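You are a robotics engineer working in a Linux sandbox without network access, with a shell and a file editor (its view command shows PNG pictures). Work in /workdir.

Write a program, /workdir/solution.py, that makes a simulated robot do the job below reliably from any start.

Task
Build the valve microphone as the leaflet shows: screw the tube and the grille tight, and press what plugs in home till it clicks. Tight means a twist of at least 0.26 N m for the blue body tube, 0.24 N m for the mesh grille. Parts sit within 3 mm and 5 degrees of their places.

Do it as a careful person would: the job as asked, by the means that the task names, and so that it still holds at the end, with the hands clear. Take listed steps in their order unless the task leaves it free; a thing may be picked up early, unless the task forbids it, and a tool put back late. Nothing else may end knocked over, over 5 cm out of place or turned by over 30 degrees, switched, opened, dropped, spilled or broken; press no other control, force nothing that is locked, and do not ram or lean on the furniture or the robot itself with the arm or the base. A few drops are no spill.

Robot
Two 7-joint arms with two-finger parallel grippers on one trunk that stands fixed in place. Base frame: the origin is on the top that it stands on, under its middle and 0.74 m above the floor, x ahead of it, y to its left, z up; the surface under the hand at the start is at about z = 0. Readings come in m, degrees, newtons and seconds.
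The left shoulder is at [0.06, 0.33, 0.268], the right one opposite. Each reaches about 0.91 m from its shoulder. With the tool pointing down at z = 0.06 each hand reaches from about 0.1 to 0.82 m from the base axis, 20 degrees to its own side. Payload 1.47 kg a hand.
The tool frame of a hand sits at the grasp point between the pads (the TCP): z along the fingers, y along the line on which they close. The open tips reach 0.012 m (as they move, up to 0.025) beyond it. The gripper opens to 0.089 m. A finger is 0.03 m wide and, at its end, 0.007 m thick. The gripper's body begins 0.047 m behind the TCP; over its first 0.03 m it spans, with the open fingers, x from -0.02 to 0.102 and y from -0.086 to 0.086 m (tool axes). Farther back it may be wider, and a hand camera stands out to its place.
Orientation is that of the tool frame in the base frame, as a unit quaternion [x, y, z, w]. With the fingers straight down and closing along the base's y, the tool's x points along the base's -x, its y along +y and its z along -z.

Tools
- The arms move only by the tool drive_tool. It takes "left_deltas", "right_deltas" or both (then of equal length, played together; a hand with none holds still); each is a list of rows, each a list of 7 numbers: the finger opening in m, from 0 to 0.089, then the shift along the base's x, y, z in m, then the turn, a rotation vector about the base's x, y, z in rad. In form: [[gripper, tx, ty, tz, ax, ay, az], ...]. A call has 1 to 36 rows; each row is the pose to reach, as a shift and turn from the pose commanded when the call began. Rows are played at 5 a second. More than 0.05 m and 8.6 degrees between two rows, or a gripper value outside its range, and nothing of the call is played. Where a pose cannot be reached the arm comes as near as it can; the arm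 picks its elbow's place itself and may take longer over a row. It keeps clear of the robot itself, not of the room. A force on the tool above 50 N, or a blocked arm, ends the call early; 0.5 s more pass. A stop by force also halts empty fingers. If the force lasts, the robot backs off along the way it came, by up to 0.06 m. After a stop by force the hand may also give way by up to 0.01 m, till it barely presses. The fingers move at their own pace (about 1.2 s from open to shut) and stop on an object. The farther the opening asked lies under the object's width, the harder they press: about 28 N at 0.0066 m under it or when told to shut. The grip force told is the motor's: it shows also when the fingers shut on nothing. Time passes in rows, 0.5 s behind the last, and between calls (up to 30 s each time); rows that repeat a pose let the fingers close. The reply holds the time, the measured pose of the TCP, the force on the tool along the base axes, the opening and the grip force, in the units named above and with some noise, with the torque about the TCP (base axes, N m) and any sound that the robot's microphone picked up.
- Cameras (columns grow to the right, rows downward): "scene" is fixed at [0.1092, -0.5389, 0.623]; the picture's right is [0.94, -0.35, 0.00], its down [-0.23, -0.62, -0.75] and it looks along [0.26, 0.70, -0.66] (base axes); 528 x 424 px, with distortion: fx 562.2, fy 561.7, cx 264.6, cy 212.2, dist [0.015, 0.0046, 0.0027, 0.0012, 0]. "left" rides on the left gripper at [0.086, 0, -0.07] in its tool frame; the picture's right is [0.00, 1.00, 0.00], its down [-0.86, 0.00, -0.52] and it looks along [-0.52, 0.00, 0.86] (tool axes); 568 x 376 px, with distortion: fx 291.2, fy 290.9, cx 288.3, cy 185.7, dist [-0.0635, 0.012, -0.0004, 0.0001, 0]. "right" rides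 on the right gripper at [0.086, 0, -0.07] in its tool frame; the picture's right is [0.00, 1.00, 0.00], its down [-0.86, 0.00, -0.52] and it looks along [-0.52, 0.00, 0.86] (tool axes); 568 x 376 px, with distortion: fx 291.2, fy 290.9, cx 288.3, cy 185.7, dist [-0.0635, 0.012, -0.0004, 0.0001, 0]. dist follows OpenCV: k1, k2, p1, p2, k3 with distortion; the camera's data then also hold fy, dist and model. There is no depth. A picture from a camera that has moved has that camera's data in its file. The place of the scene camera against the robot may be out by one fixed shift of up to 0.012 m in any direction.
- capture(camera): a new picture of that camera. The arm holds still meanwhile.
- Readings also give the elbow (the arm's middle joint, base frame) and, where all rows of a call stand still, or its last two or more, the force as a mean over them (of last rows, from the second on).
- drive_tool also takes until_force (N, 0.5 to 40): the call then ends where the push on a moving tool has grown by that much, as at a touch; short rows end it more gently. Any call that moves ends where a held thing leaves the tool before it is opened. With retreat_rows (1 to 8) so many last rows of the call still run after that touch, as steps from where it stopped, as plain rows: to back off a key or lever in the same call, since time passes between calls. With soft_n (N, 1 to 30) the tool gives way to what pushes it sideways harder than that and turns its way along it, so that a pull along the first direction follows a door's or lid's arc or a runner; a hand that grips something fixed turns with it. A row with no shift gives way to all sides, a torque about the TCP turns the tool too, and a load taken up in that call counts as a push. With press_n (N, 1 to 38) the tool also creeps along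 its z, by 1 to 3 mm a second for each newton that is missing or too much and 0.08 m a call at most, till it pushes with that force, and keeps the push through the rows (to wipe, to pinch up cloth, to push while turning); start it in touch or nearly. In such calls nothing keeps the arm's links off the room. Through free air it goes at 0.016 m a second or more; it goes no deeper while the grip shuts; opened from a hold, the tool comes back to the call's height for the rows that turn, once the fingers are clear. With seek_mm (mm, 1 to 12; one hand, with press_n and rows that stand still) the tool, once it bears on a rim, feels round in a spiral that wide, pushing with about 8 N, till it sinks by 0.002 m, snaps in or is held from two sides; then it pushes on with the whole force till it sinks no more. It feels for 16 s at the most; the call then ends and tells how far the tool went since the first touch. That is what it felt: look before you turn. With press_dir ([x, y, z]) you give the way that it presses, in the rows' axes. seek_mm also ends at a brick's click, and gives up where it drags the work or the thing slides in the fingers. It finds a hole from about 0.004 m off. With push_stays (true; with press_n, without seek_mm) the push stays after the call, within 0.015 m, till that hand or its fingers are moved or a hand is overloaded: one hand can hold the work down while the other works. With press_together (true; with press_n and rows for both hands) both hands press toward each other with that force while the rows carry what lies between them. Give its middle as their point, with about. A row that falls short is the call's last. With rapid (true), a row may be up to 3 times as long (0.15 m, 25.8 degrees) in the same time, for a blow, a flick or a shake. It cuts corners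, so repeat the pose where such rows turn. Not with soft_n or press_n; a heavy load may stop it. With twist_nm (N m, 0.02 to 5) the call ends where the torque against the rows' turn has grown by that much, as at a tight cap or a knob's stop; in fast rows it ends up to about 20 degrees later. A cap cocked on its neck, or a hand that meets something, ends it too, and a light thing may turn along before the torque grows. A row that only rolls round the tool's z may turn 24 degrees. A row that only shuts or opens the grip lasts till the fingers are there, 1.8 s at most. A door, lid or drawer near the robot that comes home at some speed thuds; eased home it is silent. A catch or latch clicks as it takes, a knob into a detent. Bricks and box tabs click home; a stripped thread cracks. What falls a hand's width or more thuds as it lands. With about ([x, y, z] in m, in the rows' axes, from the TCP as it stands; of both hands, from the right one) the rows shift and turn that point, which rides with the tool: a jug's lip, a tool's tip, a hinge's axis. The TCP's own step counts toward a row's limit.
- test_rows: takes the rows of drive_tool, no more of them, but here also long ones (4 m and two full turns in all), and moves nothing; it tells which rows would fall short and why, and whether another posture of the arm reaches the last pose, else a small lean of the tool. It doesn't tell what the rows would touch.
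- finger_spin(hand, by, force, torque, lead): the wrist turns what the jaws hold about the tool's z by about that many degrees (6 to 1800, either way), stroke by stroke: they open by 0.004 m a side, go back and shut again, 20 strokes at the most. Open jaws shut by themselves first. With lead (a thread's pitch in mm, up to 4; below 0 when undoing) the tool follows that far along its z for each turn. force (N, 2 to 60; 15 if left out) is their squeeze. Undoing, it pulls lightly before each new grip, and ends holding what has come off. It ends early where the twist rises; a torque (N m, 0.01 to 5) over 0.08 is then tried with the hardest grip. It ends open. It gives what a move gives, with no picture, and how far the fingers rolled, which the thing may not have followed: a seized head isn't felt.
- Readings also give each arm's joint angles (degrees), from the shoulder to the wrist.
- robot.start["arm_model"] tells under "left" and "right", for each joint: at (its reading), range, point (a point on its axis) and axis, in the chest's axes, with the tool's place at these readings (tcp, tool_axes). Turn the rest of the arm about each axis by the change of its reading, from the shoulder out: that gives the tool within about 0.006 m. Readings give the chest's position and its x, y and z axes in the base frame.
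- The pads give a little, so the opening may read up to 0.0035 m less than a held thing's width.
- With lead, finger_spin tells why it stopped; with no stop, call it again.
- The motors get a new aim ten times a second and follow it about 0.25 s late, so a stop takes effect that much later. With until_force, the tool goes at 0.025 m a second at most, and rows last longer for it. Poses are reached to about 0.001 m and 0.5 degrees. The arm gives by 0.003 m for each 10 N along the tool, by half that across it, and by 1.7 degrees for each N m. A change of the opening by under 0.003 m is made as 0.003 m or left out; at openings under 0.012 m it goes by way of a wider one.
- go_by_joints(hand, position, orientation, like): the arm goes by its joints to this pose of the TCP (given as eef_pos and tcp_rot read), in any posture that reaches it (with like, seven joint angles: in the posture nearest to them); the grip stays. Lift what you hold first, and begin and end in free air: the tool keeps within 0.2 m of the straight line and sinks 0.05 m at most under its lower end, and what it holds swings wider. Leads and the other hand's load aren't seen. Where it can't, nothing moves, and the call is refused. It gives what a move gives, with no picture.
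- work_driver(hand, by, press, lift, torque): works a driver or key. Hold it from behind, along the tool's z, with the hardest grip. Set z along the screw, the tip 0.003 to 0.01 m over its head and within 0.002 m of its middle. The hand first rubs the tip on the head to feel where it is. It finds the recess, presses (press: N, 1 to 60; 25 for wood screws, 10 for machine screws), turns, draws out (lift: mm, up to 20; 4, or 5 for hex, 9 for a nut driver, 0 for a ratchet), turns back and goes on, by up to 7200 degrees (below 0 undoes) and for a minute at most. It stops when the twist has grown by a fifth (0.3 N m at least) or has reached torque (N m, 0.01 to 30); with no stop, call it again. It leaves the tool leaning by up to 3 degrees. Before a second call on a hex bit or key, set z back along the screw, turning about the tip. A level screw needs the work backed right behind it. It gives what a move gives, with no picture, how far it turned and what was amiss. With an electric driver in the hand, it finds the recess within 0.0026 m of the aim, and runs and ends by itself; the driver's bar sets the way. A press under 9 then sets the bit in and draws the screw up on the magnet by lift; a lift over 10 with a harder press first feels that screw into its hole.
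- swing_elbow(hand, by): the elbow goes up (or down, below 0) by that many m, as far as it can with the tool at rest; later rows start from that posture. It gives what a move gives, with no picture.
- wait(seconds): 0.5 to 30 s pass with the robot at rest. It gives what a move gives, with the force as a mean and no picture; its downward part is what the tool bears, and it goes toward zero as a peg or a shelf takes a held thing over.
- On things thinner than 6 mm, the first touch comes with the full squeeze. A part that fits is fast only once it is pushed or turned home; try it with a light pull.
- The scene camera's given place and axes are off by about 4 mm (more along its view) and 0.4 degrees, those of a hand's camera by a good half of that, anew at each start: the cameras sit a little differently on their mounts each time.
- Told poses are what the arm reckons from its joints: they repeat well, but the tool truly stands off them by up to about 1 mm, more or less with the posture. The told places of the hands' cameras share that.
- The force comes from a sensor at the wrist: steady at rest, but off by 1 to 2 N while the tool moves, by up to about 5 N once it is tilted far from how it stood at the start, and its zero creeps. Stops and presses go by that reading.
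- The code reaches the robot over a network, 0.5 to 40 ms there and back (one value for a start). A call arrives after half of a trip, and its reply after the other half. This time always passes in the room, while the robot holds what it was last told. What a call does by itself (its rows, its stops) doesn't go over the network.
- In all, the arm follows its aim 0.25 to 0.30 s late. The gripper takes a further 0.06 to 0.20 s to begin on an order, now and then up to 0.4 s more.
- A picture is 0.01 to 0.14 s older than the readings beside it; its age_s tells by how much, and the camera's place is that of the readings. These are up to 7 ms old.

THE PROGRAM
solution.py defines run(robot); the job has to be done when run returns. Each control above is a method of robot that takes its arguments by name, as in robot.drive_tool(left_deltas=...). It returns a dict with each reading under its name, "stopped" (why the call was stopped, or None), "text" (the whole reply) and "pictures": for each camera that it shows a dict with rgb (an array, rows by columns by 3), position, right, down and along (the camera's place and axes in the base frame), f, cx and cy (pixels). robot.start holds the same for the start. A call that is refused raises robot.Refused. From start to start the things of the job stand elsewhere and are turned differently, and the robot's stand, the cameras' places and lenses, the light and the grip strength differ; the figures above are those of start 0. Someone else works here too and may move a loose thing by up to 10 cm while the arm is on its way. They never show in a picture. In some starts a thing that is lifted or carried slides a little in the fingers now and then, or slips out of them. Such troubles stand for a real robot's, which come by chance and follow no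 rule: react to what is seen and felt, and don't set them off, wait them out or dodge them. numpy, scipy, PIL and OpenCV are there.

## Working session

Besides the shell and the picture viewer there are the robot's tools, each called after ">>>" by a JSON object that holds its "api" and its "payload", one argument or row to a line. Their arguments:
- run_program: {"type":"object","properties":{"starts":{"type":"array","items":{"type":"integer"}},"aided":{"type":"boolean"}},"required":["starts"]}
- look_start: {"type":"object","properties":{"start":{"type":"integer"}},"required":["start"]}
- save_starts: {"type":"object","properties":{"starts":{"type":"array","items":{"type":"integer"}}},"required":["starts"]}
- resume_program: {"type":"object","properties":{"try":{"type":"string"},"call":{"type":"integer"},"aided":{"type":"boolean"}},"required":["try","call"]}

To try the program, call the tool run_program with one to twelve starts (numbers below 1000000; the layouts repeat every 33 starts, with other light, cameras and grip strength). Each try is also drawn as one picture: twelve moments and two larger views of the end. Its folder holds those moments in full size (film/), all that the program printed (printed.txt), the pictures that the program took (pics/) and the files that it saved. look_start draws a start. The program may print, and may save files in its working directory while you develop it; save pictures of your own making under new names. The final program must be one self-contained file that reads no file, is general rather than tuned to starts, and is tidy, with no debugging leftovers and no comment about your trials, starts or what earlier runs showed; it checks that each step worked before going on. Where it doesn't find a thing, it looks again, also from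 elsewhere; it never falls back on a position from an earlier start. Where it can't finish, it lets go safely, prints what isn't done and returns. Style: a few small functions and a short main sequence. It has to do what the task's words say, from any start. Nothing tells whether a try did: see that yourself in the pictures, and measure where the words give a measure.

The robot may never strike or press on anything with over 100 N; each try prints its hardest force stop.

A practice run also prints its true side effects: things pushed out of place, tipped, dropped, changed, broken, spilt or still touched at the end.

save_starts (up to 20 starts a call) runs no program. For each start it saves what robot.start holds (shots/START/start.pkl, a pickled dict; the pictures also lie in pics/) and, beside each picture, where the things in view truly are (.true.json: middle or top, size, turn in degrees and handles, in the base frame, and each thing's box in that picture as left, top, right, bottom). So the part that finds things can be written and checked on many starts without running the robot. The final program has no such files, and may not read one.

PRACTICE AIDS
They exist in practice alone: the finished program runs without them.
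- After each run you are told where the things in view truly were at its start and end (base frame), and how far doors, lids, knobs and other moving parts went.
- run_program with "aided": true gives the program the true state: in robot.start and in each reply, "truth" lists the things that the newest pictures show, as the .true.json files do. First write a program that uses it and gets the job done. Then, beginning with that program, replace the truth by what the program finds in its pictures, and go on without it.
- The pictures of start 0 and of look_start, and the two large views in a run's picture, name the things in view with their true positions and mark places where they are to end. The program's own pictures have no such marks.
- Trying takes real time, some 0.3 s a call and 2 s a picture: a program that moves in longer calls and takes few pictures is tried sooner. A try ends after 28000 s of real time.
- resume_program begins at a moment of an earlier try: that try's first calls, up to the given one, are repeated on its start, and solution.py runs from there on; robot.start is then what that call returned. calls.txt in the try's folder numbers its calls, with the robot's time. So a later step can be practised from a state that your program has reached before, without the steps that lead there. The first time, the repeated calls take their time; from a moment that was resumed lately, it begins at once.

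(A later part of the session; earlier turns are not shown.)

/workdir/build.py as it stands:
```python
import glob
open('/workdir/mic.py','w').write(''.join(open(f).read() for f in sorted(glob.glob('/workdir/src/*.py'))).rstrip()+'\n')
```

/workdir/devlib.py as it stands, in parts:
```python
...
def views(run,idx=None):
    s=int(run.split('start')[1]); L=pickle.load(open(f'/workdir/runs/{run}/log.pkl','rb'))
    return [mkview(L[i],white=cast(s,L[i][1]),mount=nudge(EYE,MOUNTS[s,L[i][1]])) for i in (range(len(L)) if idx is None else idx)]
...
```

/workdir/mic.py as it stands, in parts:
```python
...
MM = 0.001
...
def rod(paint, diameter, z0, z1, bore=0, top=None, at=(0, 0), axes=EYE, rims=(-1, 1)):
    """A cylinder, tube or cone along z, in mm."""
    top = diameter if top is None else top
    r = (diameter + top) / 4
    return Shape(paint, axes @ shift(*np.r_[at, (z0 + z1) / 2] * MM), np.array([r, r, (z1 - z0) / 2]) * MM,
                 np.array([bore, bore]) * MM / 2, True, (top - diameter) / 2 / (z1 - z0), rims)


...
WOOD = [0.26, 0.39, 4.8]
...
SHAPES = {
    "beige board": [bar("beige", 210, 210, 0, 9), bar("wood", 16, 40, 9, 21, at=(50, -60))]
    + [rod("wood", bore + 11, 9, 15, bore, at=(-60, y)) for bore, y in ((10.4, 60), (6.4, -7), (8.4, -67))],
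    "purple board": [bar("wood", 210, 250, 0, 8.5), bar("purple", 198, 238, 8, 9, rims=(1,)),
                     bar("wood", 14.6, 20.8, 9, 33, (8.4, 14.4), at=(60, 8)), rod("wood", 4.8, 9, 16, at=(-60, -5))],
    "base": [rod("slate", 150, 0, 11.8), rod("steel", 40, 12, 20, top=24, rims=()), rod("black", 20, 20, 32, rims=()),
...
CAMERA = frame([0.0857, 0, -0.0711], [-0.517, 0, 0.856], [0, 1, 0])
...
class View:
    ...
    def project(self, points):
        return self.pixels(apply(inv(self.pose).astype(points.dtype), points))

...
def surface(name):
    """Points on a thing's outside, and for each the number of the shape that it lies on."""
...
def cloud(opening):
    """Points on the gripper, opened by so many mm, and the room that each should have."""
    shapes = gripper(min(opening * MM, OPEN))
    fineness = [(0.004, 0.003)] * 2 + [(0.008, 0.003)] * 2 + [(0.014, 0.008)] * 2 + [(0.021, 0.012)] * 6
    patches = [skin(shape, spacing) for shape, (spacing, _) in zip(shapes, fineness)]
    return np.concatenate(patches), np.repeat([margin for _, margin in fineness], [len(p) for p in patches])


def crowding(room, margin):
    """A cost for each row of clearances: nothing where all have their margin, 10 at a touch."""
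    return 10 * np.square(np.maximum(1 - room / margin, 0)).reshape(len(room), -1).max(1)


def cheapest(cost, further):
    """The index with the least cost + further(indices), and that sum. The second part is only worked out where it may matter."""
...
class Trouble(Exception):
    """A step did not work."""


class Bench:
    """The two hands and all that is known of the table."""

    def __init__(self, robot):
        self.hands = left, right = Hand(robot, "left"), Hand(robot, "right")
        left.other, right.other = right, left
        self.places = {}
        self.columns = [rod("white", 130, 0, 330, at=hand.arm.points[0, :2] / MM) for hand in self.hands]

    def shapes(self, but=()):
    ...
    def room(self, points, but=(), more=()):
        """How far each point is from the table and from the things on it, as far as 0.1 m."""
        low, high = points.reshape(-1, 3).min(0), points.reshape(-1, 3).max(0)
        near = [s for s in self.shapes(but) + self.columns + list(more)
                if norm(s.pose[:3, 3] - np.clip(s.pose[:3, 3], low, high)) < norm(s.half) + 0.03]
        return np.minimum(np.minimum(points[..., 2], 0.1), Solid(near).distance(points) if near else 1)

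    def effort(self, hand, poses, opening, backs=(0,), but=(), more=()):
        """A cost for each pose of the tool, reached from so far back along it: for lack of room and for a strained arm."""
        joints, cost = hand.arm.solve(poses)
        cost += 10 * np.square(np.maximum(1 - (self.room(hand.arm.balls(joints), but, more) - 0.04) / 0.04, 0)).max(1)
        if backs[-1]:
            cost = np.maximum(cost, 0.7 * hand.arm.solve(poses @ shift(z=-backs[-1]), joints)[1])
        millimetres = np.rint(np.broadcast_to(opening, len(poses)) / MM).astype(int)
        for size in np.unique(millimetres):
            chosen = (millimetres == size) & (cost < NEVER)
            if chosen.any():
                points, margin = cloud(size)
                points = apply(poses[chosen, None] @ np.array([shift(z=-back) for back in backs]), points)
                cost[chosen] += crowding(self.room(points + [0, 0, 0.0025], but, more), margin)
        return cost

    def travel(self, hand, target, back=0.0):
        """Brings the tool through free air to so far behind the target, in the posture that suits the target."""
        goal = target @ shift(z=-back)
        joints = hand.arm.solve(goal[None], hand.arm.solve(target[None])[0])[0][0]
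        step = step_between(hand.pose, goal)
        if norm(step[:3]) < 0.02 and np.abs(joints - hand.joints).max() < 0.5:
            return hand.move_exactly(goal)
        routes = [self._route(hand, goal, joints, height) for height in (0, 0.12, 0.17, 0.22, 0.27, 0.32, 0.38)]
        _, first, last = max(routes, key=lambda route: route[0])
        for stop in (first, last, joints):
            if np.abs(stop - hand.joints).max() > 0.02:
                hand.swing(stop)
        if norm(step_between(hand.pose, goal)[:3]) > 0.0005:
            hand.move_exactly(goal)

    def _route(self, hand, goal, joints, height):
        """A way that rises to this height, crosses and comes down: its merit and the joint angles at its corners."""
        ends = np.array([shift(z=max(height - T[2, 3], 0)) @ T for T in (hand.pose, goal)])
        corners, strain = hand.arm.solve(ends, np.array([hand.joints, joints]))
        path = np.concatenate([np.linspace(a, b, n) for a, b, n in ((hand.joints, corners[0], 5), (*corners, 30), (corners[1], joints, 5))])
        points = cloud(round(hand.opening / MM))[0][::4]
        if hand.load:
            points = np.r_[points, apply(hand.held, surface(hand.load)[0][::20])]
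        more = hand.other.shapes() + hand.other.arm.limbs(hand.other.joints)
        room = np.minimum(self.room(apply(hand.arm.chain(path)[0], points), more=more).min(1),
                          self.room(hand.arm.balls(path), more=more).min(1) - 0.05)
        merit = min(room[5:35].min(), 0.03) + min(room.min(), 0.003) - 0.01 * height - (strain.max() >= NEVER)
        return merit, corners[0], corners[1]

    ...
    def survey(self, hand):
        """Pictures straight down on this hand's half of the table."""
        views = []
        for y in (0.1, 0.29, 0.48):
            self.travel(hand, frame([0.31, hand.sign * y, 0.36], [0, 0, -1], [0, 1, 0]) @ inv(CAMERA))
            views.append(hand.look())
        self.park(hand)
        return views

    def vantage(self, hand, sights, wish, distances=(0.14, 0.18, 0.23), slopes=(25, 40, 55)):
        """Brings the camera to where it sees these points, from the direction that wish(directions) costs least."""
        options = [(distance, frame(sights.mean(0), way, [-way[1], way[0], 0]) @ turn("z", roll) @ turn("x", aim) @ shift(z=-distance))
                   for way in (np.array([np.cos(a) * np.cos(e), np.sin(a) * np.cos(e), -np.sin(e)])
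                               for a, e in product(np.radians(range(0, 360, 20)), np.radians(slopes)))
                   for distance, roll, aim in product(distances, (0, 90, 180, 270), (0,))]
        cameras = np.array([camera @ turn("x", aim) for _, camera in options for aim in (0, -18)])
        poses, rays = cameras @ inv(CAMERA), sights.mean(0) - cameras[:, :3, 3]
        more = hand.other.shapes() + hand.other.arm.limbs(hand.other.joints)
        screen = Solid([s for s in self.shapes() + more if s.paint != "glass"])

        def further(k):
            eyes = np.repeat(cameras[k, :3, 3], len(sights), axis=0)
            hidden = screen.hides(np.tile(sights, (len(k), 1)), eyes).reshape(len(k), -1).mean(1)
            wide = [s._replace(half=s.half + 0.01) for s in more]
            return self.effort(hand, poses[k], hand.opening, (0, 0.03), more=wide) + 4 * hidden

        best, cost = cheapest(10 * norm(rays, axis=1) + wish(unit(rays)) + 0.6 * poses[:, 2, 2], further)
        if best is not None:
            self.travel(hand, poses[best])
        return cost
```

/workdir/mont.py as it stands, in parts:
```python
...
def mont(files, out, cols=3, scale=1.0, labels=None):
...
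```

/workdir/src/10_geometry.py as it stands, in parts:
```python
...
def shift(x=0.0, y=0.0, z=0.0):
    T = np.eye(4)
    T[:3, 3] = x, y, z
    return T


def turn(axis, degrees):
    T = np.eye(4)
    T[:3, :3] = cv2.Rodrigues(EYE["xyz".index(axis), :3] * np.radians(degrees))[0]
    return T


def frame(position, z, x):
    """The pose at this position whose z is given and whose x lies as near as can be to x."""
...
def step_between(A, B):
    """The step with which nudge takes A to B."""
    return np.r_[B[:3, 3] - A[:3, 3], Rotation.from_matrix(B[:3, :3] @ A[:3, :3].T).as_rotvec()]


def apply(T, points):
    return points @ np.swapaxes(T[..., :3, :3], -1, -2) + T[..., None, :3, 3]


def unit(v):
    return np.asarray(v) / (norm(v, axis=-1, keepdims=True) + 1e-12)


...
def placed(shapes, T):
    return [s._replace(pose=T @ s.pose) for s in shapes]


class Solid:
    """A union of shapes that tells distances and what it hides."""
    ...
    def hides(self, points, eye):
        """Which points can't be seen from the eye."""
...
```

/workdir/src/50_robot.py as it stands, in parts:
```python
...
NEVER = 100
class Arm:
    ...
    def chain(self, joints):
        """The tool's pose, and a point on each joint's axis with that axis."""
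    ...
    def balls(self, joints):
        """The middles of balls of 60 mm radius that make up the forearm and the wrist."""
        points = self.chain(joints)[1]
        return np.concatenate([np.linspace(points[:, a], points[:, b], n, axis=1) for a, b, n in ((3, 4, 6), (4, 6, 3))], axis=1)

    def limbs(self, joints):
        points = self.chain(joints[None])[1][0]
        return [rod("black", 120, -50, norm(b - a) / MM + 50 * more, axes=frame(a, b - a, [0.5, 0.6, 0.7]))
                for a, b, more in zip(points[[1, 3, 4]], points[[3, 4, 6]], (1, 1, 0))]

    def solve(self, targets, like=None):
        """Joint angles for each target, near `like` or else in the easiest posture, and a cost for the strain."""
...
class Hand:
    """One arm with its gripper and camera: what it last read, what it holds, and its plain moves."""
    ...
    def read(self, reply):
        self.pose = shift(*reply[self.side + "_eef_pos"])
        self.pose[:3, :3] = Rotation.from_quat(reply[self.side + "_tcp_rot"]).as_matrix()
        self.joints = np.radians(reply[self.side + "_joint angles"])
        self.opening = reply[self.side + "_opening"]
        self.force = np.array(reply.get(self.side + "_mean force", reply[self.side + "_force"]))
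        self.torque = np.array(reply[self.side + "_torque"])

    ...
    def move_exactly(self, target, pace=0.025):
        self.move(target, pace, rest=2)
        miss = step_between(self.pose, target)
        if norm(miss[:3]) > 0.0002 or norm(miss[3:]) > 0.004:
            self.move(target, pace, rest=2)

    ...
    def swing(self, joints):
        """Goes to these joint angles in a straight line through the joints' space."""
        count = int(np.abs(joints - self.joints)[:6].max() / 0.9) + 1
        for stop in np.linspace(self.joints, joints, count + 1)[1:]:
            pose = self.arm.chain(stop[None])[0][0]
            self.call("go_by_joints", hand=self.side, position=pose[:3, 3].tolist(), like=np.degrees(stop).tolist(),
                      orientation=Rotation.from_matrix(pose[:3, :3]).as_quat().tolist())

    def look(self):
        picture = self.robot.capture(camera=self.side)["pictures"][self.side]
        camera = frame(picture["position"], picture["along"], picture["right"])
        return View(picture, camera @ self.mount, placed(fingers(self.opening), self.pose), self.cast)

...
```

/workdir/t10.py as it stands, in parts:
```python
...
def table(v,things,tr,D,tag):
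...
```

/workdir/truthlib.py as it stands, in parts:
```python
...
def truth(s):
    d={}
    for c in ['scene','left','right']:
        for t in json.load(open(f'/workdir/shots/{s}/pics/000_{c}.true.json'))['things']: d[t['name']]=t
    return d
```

View /workdir/start0/pics/000_scene.png

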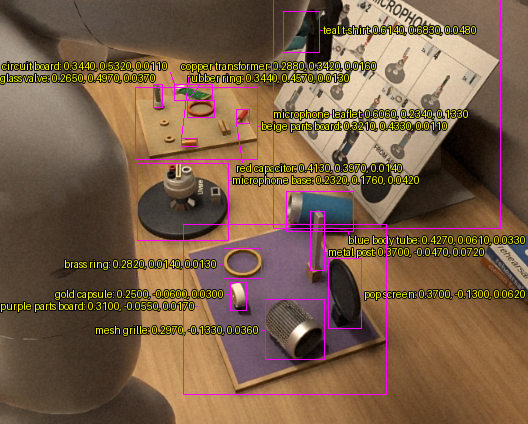

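```bash
cd /workdir && export OMP_NUM_THREADS=1 OPENBLAS_NUM_THREADS=1 && python build.py && cat mont.py && time python t15.py && python -c "
from devlib import *
V=[v for v in views('007_start0') if v.name=='survey']
mont([v.raw[...,::-1] for v in V],'v/b.png',3,1,['']*20)
for t in V[0].truth.values(): print(t)
"
```

```text
import sys, cv2, numpy as np
def mont(files, out, cols=3, scale=1.0, labels=None):
    ims=[cv2.imread(f) if isinstance(f,str) else f for f in files]
    ims=[cv2.resize(i,None,fx=scale,fy=scale,interpolation=cv2.INTER_CUBIC) for i in ims]
    h=max(i.shape[0] for i in ims); w=max(i.shape[1] for i in ims)
    rows=(len(ims)+cols-1)//cols
    M=np.zeros((rows*h,cols*w,3),np.uint8)
    for k,i in enumerate(ims):
        i=i.copy()
        l=labels[k] if labels else (files[k][-32:] if isinstance(files[k],str) else str(k))
        cv2.putText(i,l,(3,14),0,0.45,(0,0,0),3);cv2.putText(i,l,(3,14),0,0.45,(0,255,255),1)
        M[k//cols*h:k//cols*h+i.shape[0],k%cols*w:k%cols*w+i.shape[1]]=i
    cv2.imwrite(out,M)
if __name__=='__main__':
    mont(sys.argv[4:],sys.argv[1],int(sys.argv[2]),float(sys.argv[3]))
base     0.75/0.00   0   -0 |0.73/0.00   2    0 |0.78/0.00   1    0 |0.77/0.00   1   -0 |0.79/0.00   1   -0 |0.72/0.00   1    0 |0.77/0.00   1   -0 |0.72/0.00   1   -0 |0.76/0.00   1   -0 |0.73/0.00   1   -0 |0.77/0.00   2    0 0.6s
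beige bo 0.53/0.18   3   -0 |0.57/0.22   1   -0 |0.60/0.25   2   -0 |0.56/0.00   1   -0 |0.62/0.00   2    0 |0.54/0.28   1   -0 |0.56/0.21   2   -0 |0.47/0.22   2   -1 |0.47/0.22   2   -1 |0.51/0.26   1   -1 |0.60/0.29   1   -0 0.5s
purple b 0.50/0.19   1   -0 |0.49/0.33   1   -0 |0.46/0.19   1   -0 |0.49/0.27   2   -0 |0.45/0.30   1   -0 |0.43/0.28   1   -0 |0.50/0.29   2   -0 |0.54/0.31   1   -0 |0.43/0.25   1   -0 |0.43/0.24   2   -0 |0.46/0.29   1   -0 0.6s
tube     0.63/0.25   1   -0 |0.68/0.00   0   -0 |0.71/0.00   1   -0 |0.66/0.24  18   -0 |0.73/0.00   1   -0 |0.64/0.33   1    1 |0.71/0.27   1    0 |0.73/0.00   1   -2 |0.70/0.00   2    0 |0.73/0.00   2   -1 |0.72/0.00   2   -1 2.9s
pop scre 0.78/0.30   1    1 |0.90/0.33   1    1 |0.77/0.33   1    0 |0.76/0.34   3    1 |1.04/0.34   1    1 |1.05/0.30   1    1 |0.90/0.35   2    0 |0.93/0.35   1    1 |0.87/0.30   1    1 |0.85/0.39   3    0 |0.73/0.36   1    1 2.1s
post     0.64/0.27   1    0 |0.61/0.27   1    0 |0.52/0.32   1    0 |0.85/0.31   2    1 |0.63/0.28   1    0 |0.51/0.31   1    0 |0.77/0.23   1    0 |0.77/0.32   1    1 |0.65/0.36   1    0 |0.59/0.38   2    0 |0.69/0.33   1    0 2.0s
grille   0.70/0.12   1   -0 |0.68/0.12   1   -1 |0.60/0.18   1   -1 |0.37/0.21   6  -15 |0.68/0.19   1   -0 |0.65/0.00   1   -2 |0.42/0.26   5  -88 |0.69/0.00   1   -1 |0.69/0.19   2   -1 |0.62/0.16   4   -2 |0.73/0.17   2   -1 3.1s
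circuit  0.78/0.26   1   -4 |0.78/0.07   2   -1 |0.75/0.11   1   -1 |0.69/0.15   2    1 |0.83/0.00   2    0 |0.75/0.01   0    0 |0.78/0.02   3   -0 |0.73/0.03   2   -0 |0.78/0.15   2   -0 |0.76/0.00   2   -0 |0.83/0.01   2   -0 1.9s
rubber r 0.85/0.00   2    1 |0.79/0.00   3   -0 |0.78/0.00   1   -0 |0.78/0.00   1    1 |0.86/0.00   2   -0 |0.89/0.00   1    0 |0.81/0.00   2    2 |0.83/0.00   2    2 |0.87/0.00   3    1 |0.81/0.00   1    1 |0.88/0.00   2    1 1.0s
brass ri 0.79/0.00   0    0 |0.83/0.00   1    1 |0.78/0.00   1    0 |0.81/0.00   2    1 |0.83/0.00   1    0 |0.79/0.00   1    1 |0.74/0.00   2    1 |0.73/0.00   1    1 |0.81/0.00   2    1 |0.76/0.00   2    1 |0.84/0.00   2    0 1.0s
capsule  1.23/0.00   0    0 |0.81/0.02   1   -1 |0.77/0.02   1   -1 |0.66/0.02   8   -7 |0.63/0.13   8   -4 |0.75/0.01   1   -3 |0.84/0.04   3   -2 |0.79/0.03   2   -1 |0.77/0.06   1   -2 |0.77/0.08   4   -0 |0.73/0.14   2   -1 2.0s
capacito 0.78/0.00   2    0 |0.75/0.00   2    3 |0.75/0.02   1    1 |0.75/0.02   1   -3 |0.78/0.04   2   -2 |0.77/0.01   0    2 |0.77/0.00   2    2 |0.73/0.00   2    1 |0.79/0.00   3   -3 |0.85/0.01   4    7 |0.83/0.04   2   -1 1.9s
transfor 0.70/0.26   2   -2 |0.66/0.35   2   -1 |0.69/0.24   1    7 |0.62/0.00   2    9 |0.82/0.01   1    3 |0.74/0.01   1    0 |0.77/0.01   2    0 |0.66/0.02   3    7 |0.71/0.00   2    1 |0.65/0.24   1    2 |0.78/0.01   1    5 2.0s
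valve    0.45/0.37   3    0 |0.65/0.44   4    2 |0.65/0.38   3    7 |0.64/0.02   1    3 |0.66/0.29   1   -4 |0.68/0.00   2    3 |0.78/0.40   3    0 |0.65/0.39   2    0 |0.86/0.35   2    0 |0.81/0.38   2    0 |0.69/0.34   4   -0 2.1s
{'name': 'microphone base', 'centre': [0.232, 0.176, 0.042], 'size': [0.15, 0.15, 0.084], 'yaw': 75.0, 'tilt': 0, 'foot_top_z': [0.0, 0.084]}
{'name': 'rubber ring', 'centre': [0.344, 0.457, 0.013], 'size': [0.055, 0.055, 0.007], 'yaw': 27.0, 'tilt': 0, 'foot_top_z': [0.009, 0.016]}
{'name': 'brass ring', 'centre': [0.282, 0.014, 0.013], 'size': [0.056, 0.056, 0.007], 'yaw': 2.0, 'tilt': 0, 'foot_top_z': [0.009, 0.016]}
{'name': 'copper transformer', 'centre': [0.288, 0.342, 0.016], 'size': [0.014, 0.014, 0.029], 'yaw': 74.0, 'tilt': 90, 'foot_top_z': [0.008, 0.024]}
{'name': 'red capacitor', 'centre': [0.413, 0.397, 0.014], 'size': [0.011, 0.011, 0.043], 'yaw': 138.0, 'tilt': 90, 'foot_top_z': [0.008, 0.021]}
{'name': 'glass valve', 'centre': [0.265, 0.497, 0.037], 'size': [0.016, 0.016, 0.056], 'yaw': -94.0, 'tilt': 0, 'foot_top_z': [0.009, 0.065]}
{'name': 'circuit board', 'centre': [0.344, 0.532, 0.011], 'size': [0.03, 0.012, 0.096], 'yaw': -149.0, 'tilt': 96, 'foot_top_z': [-0.001, 0.022]}
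{'name': 'blue body tube', 'centre': [0.427, 0.061, 0.033], 'size': [0.052, 0.052, 0.096], 'yaw': -21.0, 'tilt': 81, 'foot_top_z': [0.0, 0.067]}
{'name': 'gold capsule', 'centre': [0.25, -0.06, 0.03], 'size': [0.032, 0.012, 0.041], 'yaw': -90.0, 'tilt': 0, 'foot_top_z': [0.009, 0.05]}
{'name': 'mesh grille', 'centre': [0.297, -0.133, 0.036], 'size': [0.054, 0.054, 0.066], 'yaw': 119.0, 'tilt': 90, 'foot_top_z': [0.009, 0.063]}
{'name': 'metal post', 'centre': [0.37, -0.047, 0.072], 'size': [0.014, 0.008, 0.125], 'yaw': -90.0, 'tilt': 0, 'foot_top_z': [0.009, 0.134]}
{'name': 'pop screen', 'centre': [0.37, -0.13, 0.062], 'size': [0.082, 0.015, 0.105], 'yaw': -90.0, 'tilt': 0, 'foot_top_z': [0.009, 0.114]}
{'name': 'beige parts board', 'centre': [0.321, 0.433, 0.011], 'size': [0.21, 0.21, 0.021], 'yaw': -94.0, 'tilt': 0, 'foot_top_z': [0.0, 0.021]}
{'name': 'teal t-shirt', 'centre': [0.614, 0.683, 0.048], 'corners': [[0.549, 0.535, 0.011], [0.698, 0.582, 0.006], [0.677, 0.758, 0.065], [0.523, 0.754, 0.007]], 'top_z': 0.148, 'own_corners': [[0.52, 0.674, 0.008], [0.624, 0.702, 0.006], [0.533, 0.554, 0.016], [0.545, 0.742, 0.005]], 'lies_open': 0.12, 'neck': [0.724, 0.65, 0.009]}
{'name': 'microphone leaflet', 'centre': [0.606, 0.234, 0.133], 'size': [0.42, 0.193, 0.265], 'yaw': -87.0, 'tilt': 0, 'foot_top_z': [0.0, 0.265]}
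real	2m25.662s
user	4m17.236s
sys	0m6.935s
```

View /workdir/v/b.png

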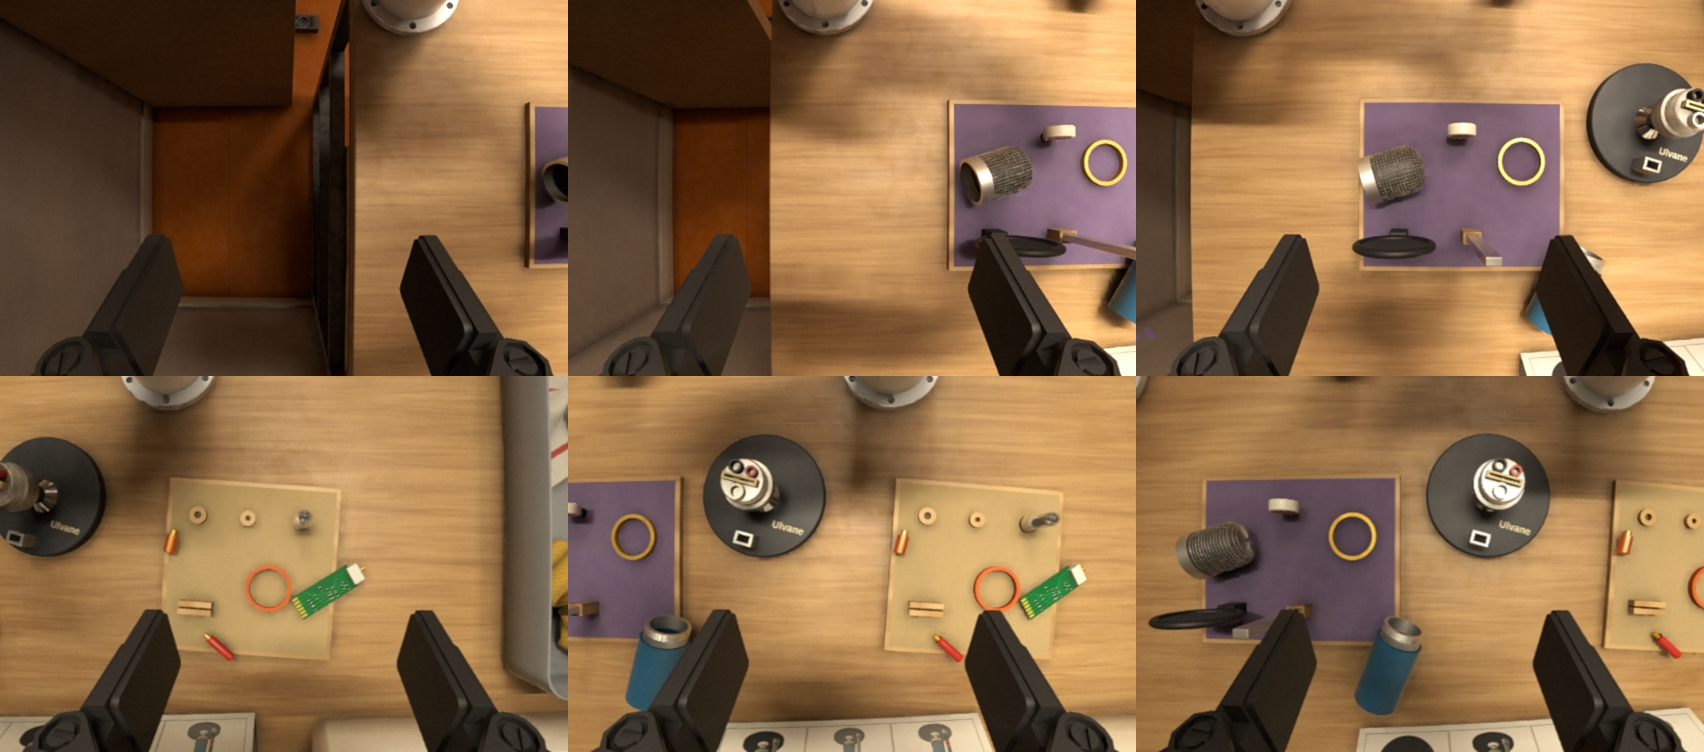

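```bash
cd /workdir && export OMP_NUM_THREADS=1 OPENBLAS_NUM_THREADS=1 && cat > src/60_bench.py <<'EOF'


# ---------------------------------------------------------------- the work place

class Trouble(Exception):
    """A step did not work."""


class Clutter:
    """Room kept over all that isn't bare table: the farther in from the table's visible wood, the higher."""

    CORNER, CELL = np.array([0.0, -0.9]), 0.01

    def __init__(self, views=(), shapes=()):
        cells = np.moveaxis(np.mgrid[:80, :180, :1], 0, -1)[:, :, 0] * self.CELL + np.r_[self.CORNER, 0]
        free = (cells[..., 0] < 0.17) | (not views)
        for view in views:
            column, row = np.moveaxis(np.clip(view.project(cells) + 0.5, 0, view.size - 1).astype(int), -1, 0)
            wood = (np.abs(cv2.blur(view.colours, (5, 5)) - WOOD) < [0.12, 0.15, 1.0]).all(2)
            free |= (wood & ~view.blind)[row, column] & (norm(cells - view.pose[:3, 3] * [1, 1, 0], axis=2) < 0.3)
        if shapes:
            free |= Solid(shapes).distance(cells + [0, 0, 0.01]) < 0.02
        free = cv2.morphologyEx(np.uint8(free), cv2.MORPH_CLOSE, np.ones((5, 5)))
        free = cv2.morphologyEx(free, cv2.MORPH_OPEN, np.ones((5, 5)))
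        self.depth = (cv2.distanceTransform(1 - free, cv2.DIST_L2, 5) - cv2.distanceTransform(free, cv2.DIST_L2, 5)) * self.CELL

    def distance(self, points):
        i, j = np.moveaxis(np.clip((points[..., :2] - self.CORNER) / self.CELL + 0.5, 0, [79, 179]).astype(int), -1, 0)
        depth = self.depth[i, j]
        return np.maximum(np.maximum(-depth, 0.55 * (points[..., 2] - 0.06 - 1.5 * depth)), points[..., 2] - 0.27)


class Bench:
    """The two hands and all that is known of the table."""

    def __init__(self, robot):
        self.hands = left, right = Hand(robot, "left"), Hand(robot, "right")
        left.other, right.other = right, left
        self.places, self.fitted, self.clutter = {}, {}, Clutter()
        self.columns = [rod("white", 130, 0, 330, at=hand.arm.points[0, :2] / MM) for hand in self.hands]

    def poses(self):
        return self.places | {name: self.places["base"] @ T for name, T in self.fitted.items()}

    def shapes(self, but=()):
        return [s for name, T in self.poses().items() if name not in but for s in placed(SHAPES[name], T)]

    def room(self, points, but=(), more=()):
        """How far each point is from the table and from the things on it, as far as 0.1 m."""
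        low, high = points.reshape(-1, 3).min(0), points.reshape(-1, 3).max(0)
        near = [s for s in self.shapes(but) + self.columns + list(more)
                if norm(s.pose[:3, 3] - np.clip(s.pose[:3, 3], low, high)) < norm(s.half) + 0.03]
        room = np.minimum(np.minimum(points[..., 2], 0.1), self.clutter.distance(points))
        return np.minimum(room, Solid(near).distance(points)) if near else room

    def effort(self, hand, poses, opening, backs=(0,), but=(), more=(), way=None):
        """A cost for each pose of the tool, reached from so far back along it: for lack of room and for a strained arm."""
        joints, cost = hand.arm.solve(poses)
        cost += 10 * np.square(np.maximum(1 - (self.room(hand.arm.balls(joints), but, more) - 0.04) / 0.04, 0)).max(1)
        ways = np.stack([backed(poses, back, way) for back in backs], axis=1)
        if backs[-1]:
            cost = np.maximum(cost, 0.7 * hand.arm.solve(ways[:, -1], joints)[1])
        millimetres = np.rint(np.broadcast_to(opening, len(poses)) / MM).astype(int)
        for size in np.unique(millimetres):
            chosen = (millimetres == size) & (cost < NEVER)
            if chosen.any():
                points, margin = cloud(size)
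                cost[chosen] += crowding(self.room(apply(ways[chosen], points) + [0, 0, 0.0025], but, more), margin)
        return cost

    def travel(self, hand, target, back=0.0, way=None):
        """Brings the tool through free air to so far behind the target, in the posture that suits the target."""
        goal = backed(target, back, way)
        joints = hand.arm.solve(goal[None], hand.arm.solve(target[None])[0])[0][0]
        step = step_between(hand.pose, goal)
        if norm(step[:3]) < 0.03 and np.abs(joints - hand.joints).max() < 0.5:
            return hand.move_exactly(goal)
        routes = [self._route(hand, goal, joints, height) for height in (0, 0.12, 0.17, 0.22, 0.27, 0.32, 0.38)]
        _, first, last = max(routes, key=lambda route: route[0])
        for stop in (first, last, joints):
            if np.abs(stop - hand.joints).max() > 0.02:
                hand.swing(stop)
        if norm(step_between(hand.pose, goal)[:3]) > 0.0005:
            hand.move_exactly(goal)

    def _route(self, hand, goal, joints, height):
        """A way that rises to this height, crosses and comes down: its merit and the joint angles at its corners."""
        ends = np.array([shift(z=max(height - T[2, 3], 0)) @ T for T in (hand.pose, goal)])
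        corners, strain = hand.arm.solve(ends, np.array([hand.joints, joints]))
        path = np.concatenate([np.linspace(a, b, n) for a, b, n in ((hand.joints, corners[0], 5), (*corners, 30), (corners[1], joints, 5))])
        points = cloud(round(hand.opening / MM))[0][::4]
        if hand.load:
            points = np.r_[points, apply(hand.held, surface(hand.load)[0][::20])]
        more = hand.other.body()
        room = np.minimum(self.room(apply(hand.arm.chain(path)[0], points), more=more).min(1),
                          self.room(hand.arm.balls(path), more=more).min(1) - 0.05)
        merit = min(room[5:35].min(), 0.03) + min(room.min(), 0.003) - 0.01 * height - (strain.max() >= NEVER)
        return merit, corners[0], corners[1]

    def park(self, hand):
        self.travel(hand, frame([0.24, hand.sign * 0.57, 0.32], [0, 0, -1], [-0.6, -hand.sign * 0.8, 0]))

    def survey(self, hand):
        """Pictures straight down on this hand's half of the table."""
        views = []
        self.park(hand.other)
        for y in (0.1, 0.29, 0.48):
            self.travel(hand, frame([0.31, hand.sign * y, 0.36], [0, 0, -1], [0, 1, 0]) @ inv(CAMERA))
            views.append(hand.look())
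        return views

    def vantage(self, hand, sights, wish, distances=(0.14, 0.18, 0.23), slopes=(25, 40, 55)):
        """Brings the camera to where it sees these points, from the direction that wish(directions) costs least."""
        middle, more = sights.mean(0), hand.other.body()
        cameras = np.array([shift(*middle) @ turn("z", bearing) @ turn("x", -90 - slope) @ shift(z=-distance) @ turn("z", roll) @ turn("x", aim)
                            for bearing, slope, distance, roll, aim in product(range(0, 360, 20), slopes, distances, (0, 90, 180, 270), (0, -18))])
        poses, rays = cameras @ inv(CAMERA), middle - cameras[:, :3, 3]
        screen = Solid([s for s in self.shapes() + more if s.paint != "glass"])
        wide = [s._replace(half=s.half + 0.01) for s in more]

        def further(k):
            hidden = screen.hides(np.tile(sights, (len(k), 1)), np.repeat(cameras[k, :3, 3], len(sights), axis=0))
            return self.effort(hand, poses[k], hand.opening, (0, 0.03), more=wide) + 4 * hidden.reshape(len(k), -1).mean(1)

        best, _ = cheapest(10 * norm(rays, axis=1) + wish(unit(rays)) + 0.6 * poses[:, 2, 2], further)
        if best is not None:
            self.travel(hand, poses[best])


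def backed(poses, back, way=None):
    """Tool poses drawn back along their own z, or else along the given way."""
    return poses @ shift(z=-back) if way is None else shift(*back * np.asarray(way)) @ poses
EOF
python - <<'EOF'
import re
p='/workdir/src/50_robot.py'; s=open(p).read()
s=s.rstrip('\n')+'''

    def body(self):
        return self.shapes() + self.arm.limbs(self.joints)
'''
open(p,'w').write(s)
EOF
python build.py && cat > t20.py <<'EOF'
from devlib import *
F=pickle.load(open('found7.pkl','rb')); ims=[]
for s in range(11):
    V=[v for v in views(f'007_start{s}') if v.name=='survey']
    sh=[x for n,T in F[s].items() for x in placed(SHAPES[n],T)]
    c=Clutter(V,sh)
    cells=np.moveaxis(np.mgrid[:240,:540,:1],0,-1)[:,:,0]/300+np.r_[c.CORNER,0]
    im=np.zeros((240,540,3),np.uint8); best=np.full((240,540),9.)
    for v in V:
        col,row=np.moveaxis(np.clip(v.project(cells)+.5,0,v.size-1).astype(int),-1,0)
        d=norm(cells-v.pose[:3,3],axis=2)+9*v.blind[row,col]; m=d<best; best[m]=d[m]; im[m]=v.raw[row,col][m][:,::-1]
    inside=cv2.resize(np.uint8(c.depth>0),(540,240),interpolation=cv2.INTER_NEAREST)
    cv2.drawContours(im,cv2.findContours(inside,cv2.RETR_LIST,cv2.CHAIN_APPROX_NONE)[0],-1,(0,255,0),1)
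    ims.append(im)
mont(ims,'v/a.png',3,1)
EOF
python t20.py
```

```text
(no output)
```

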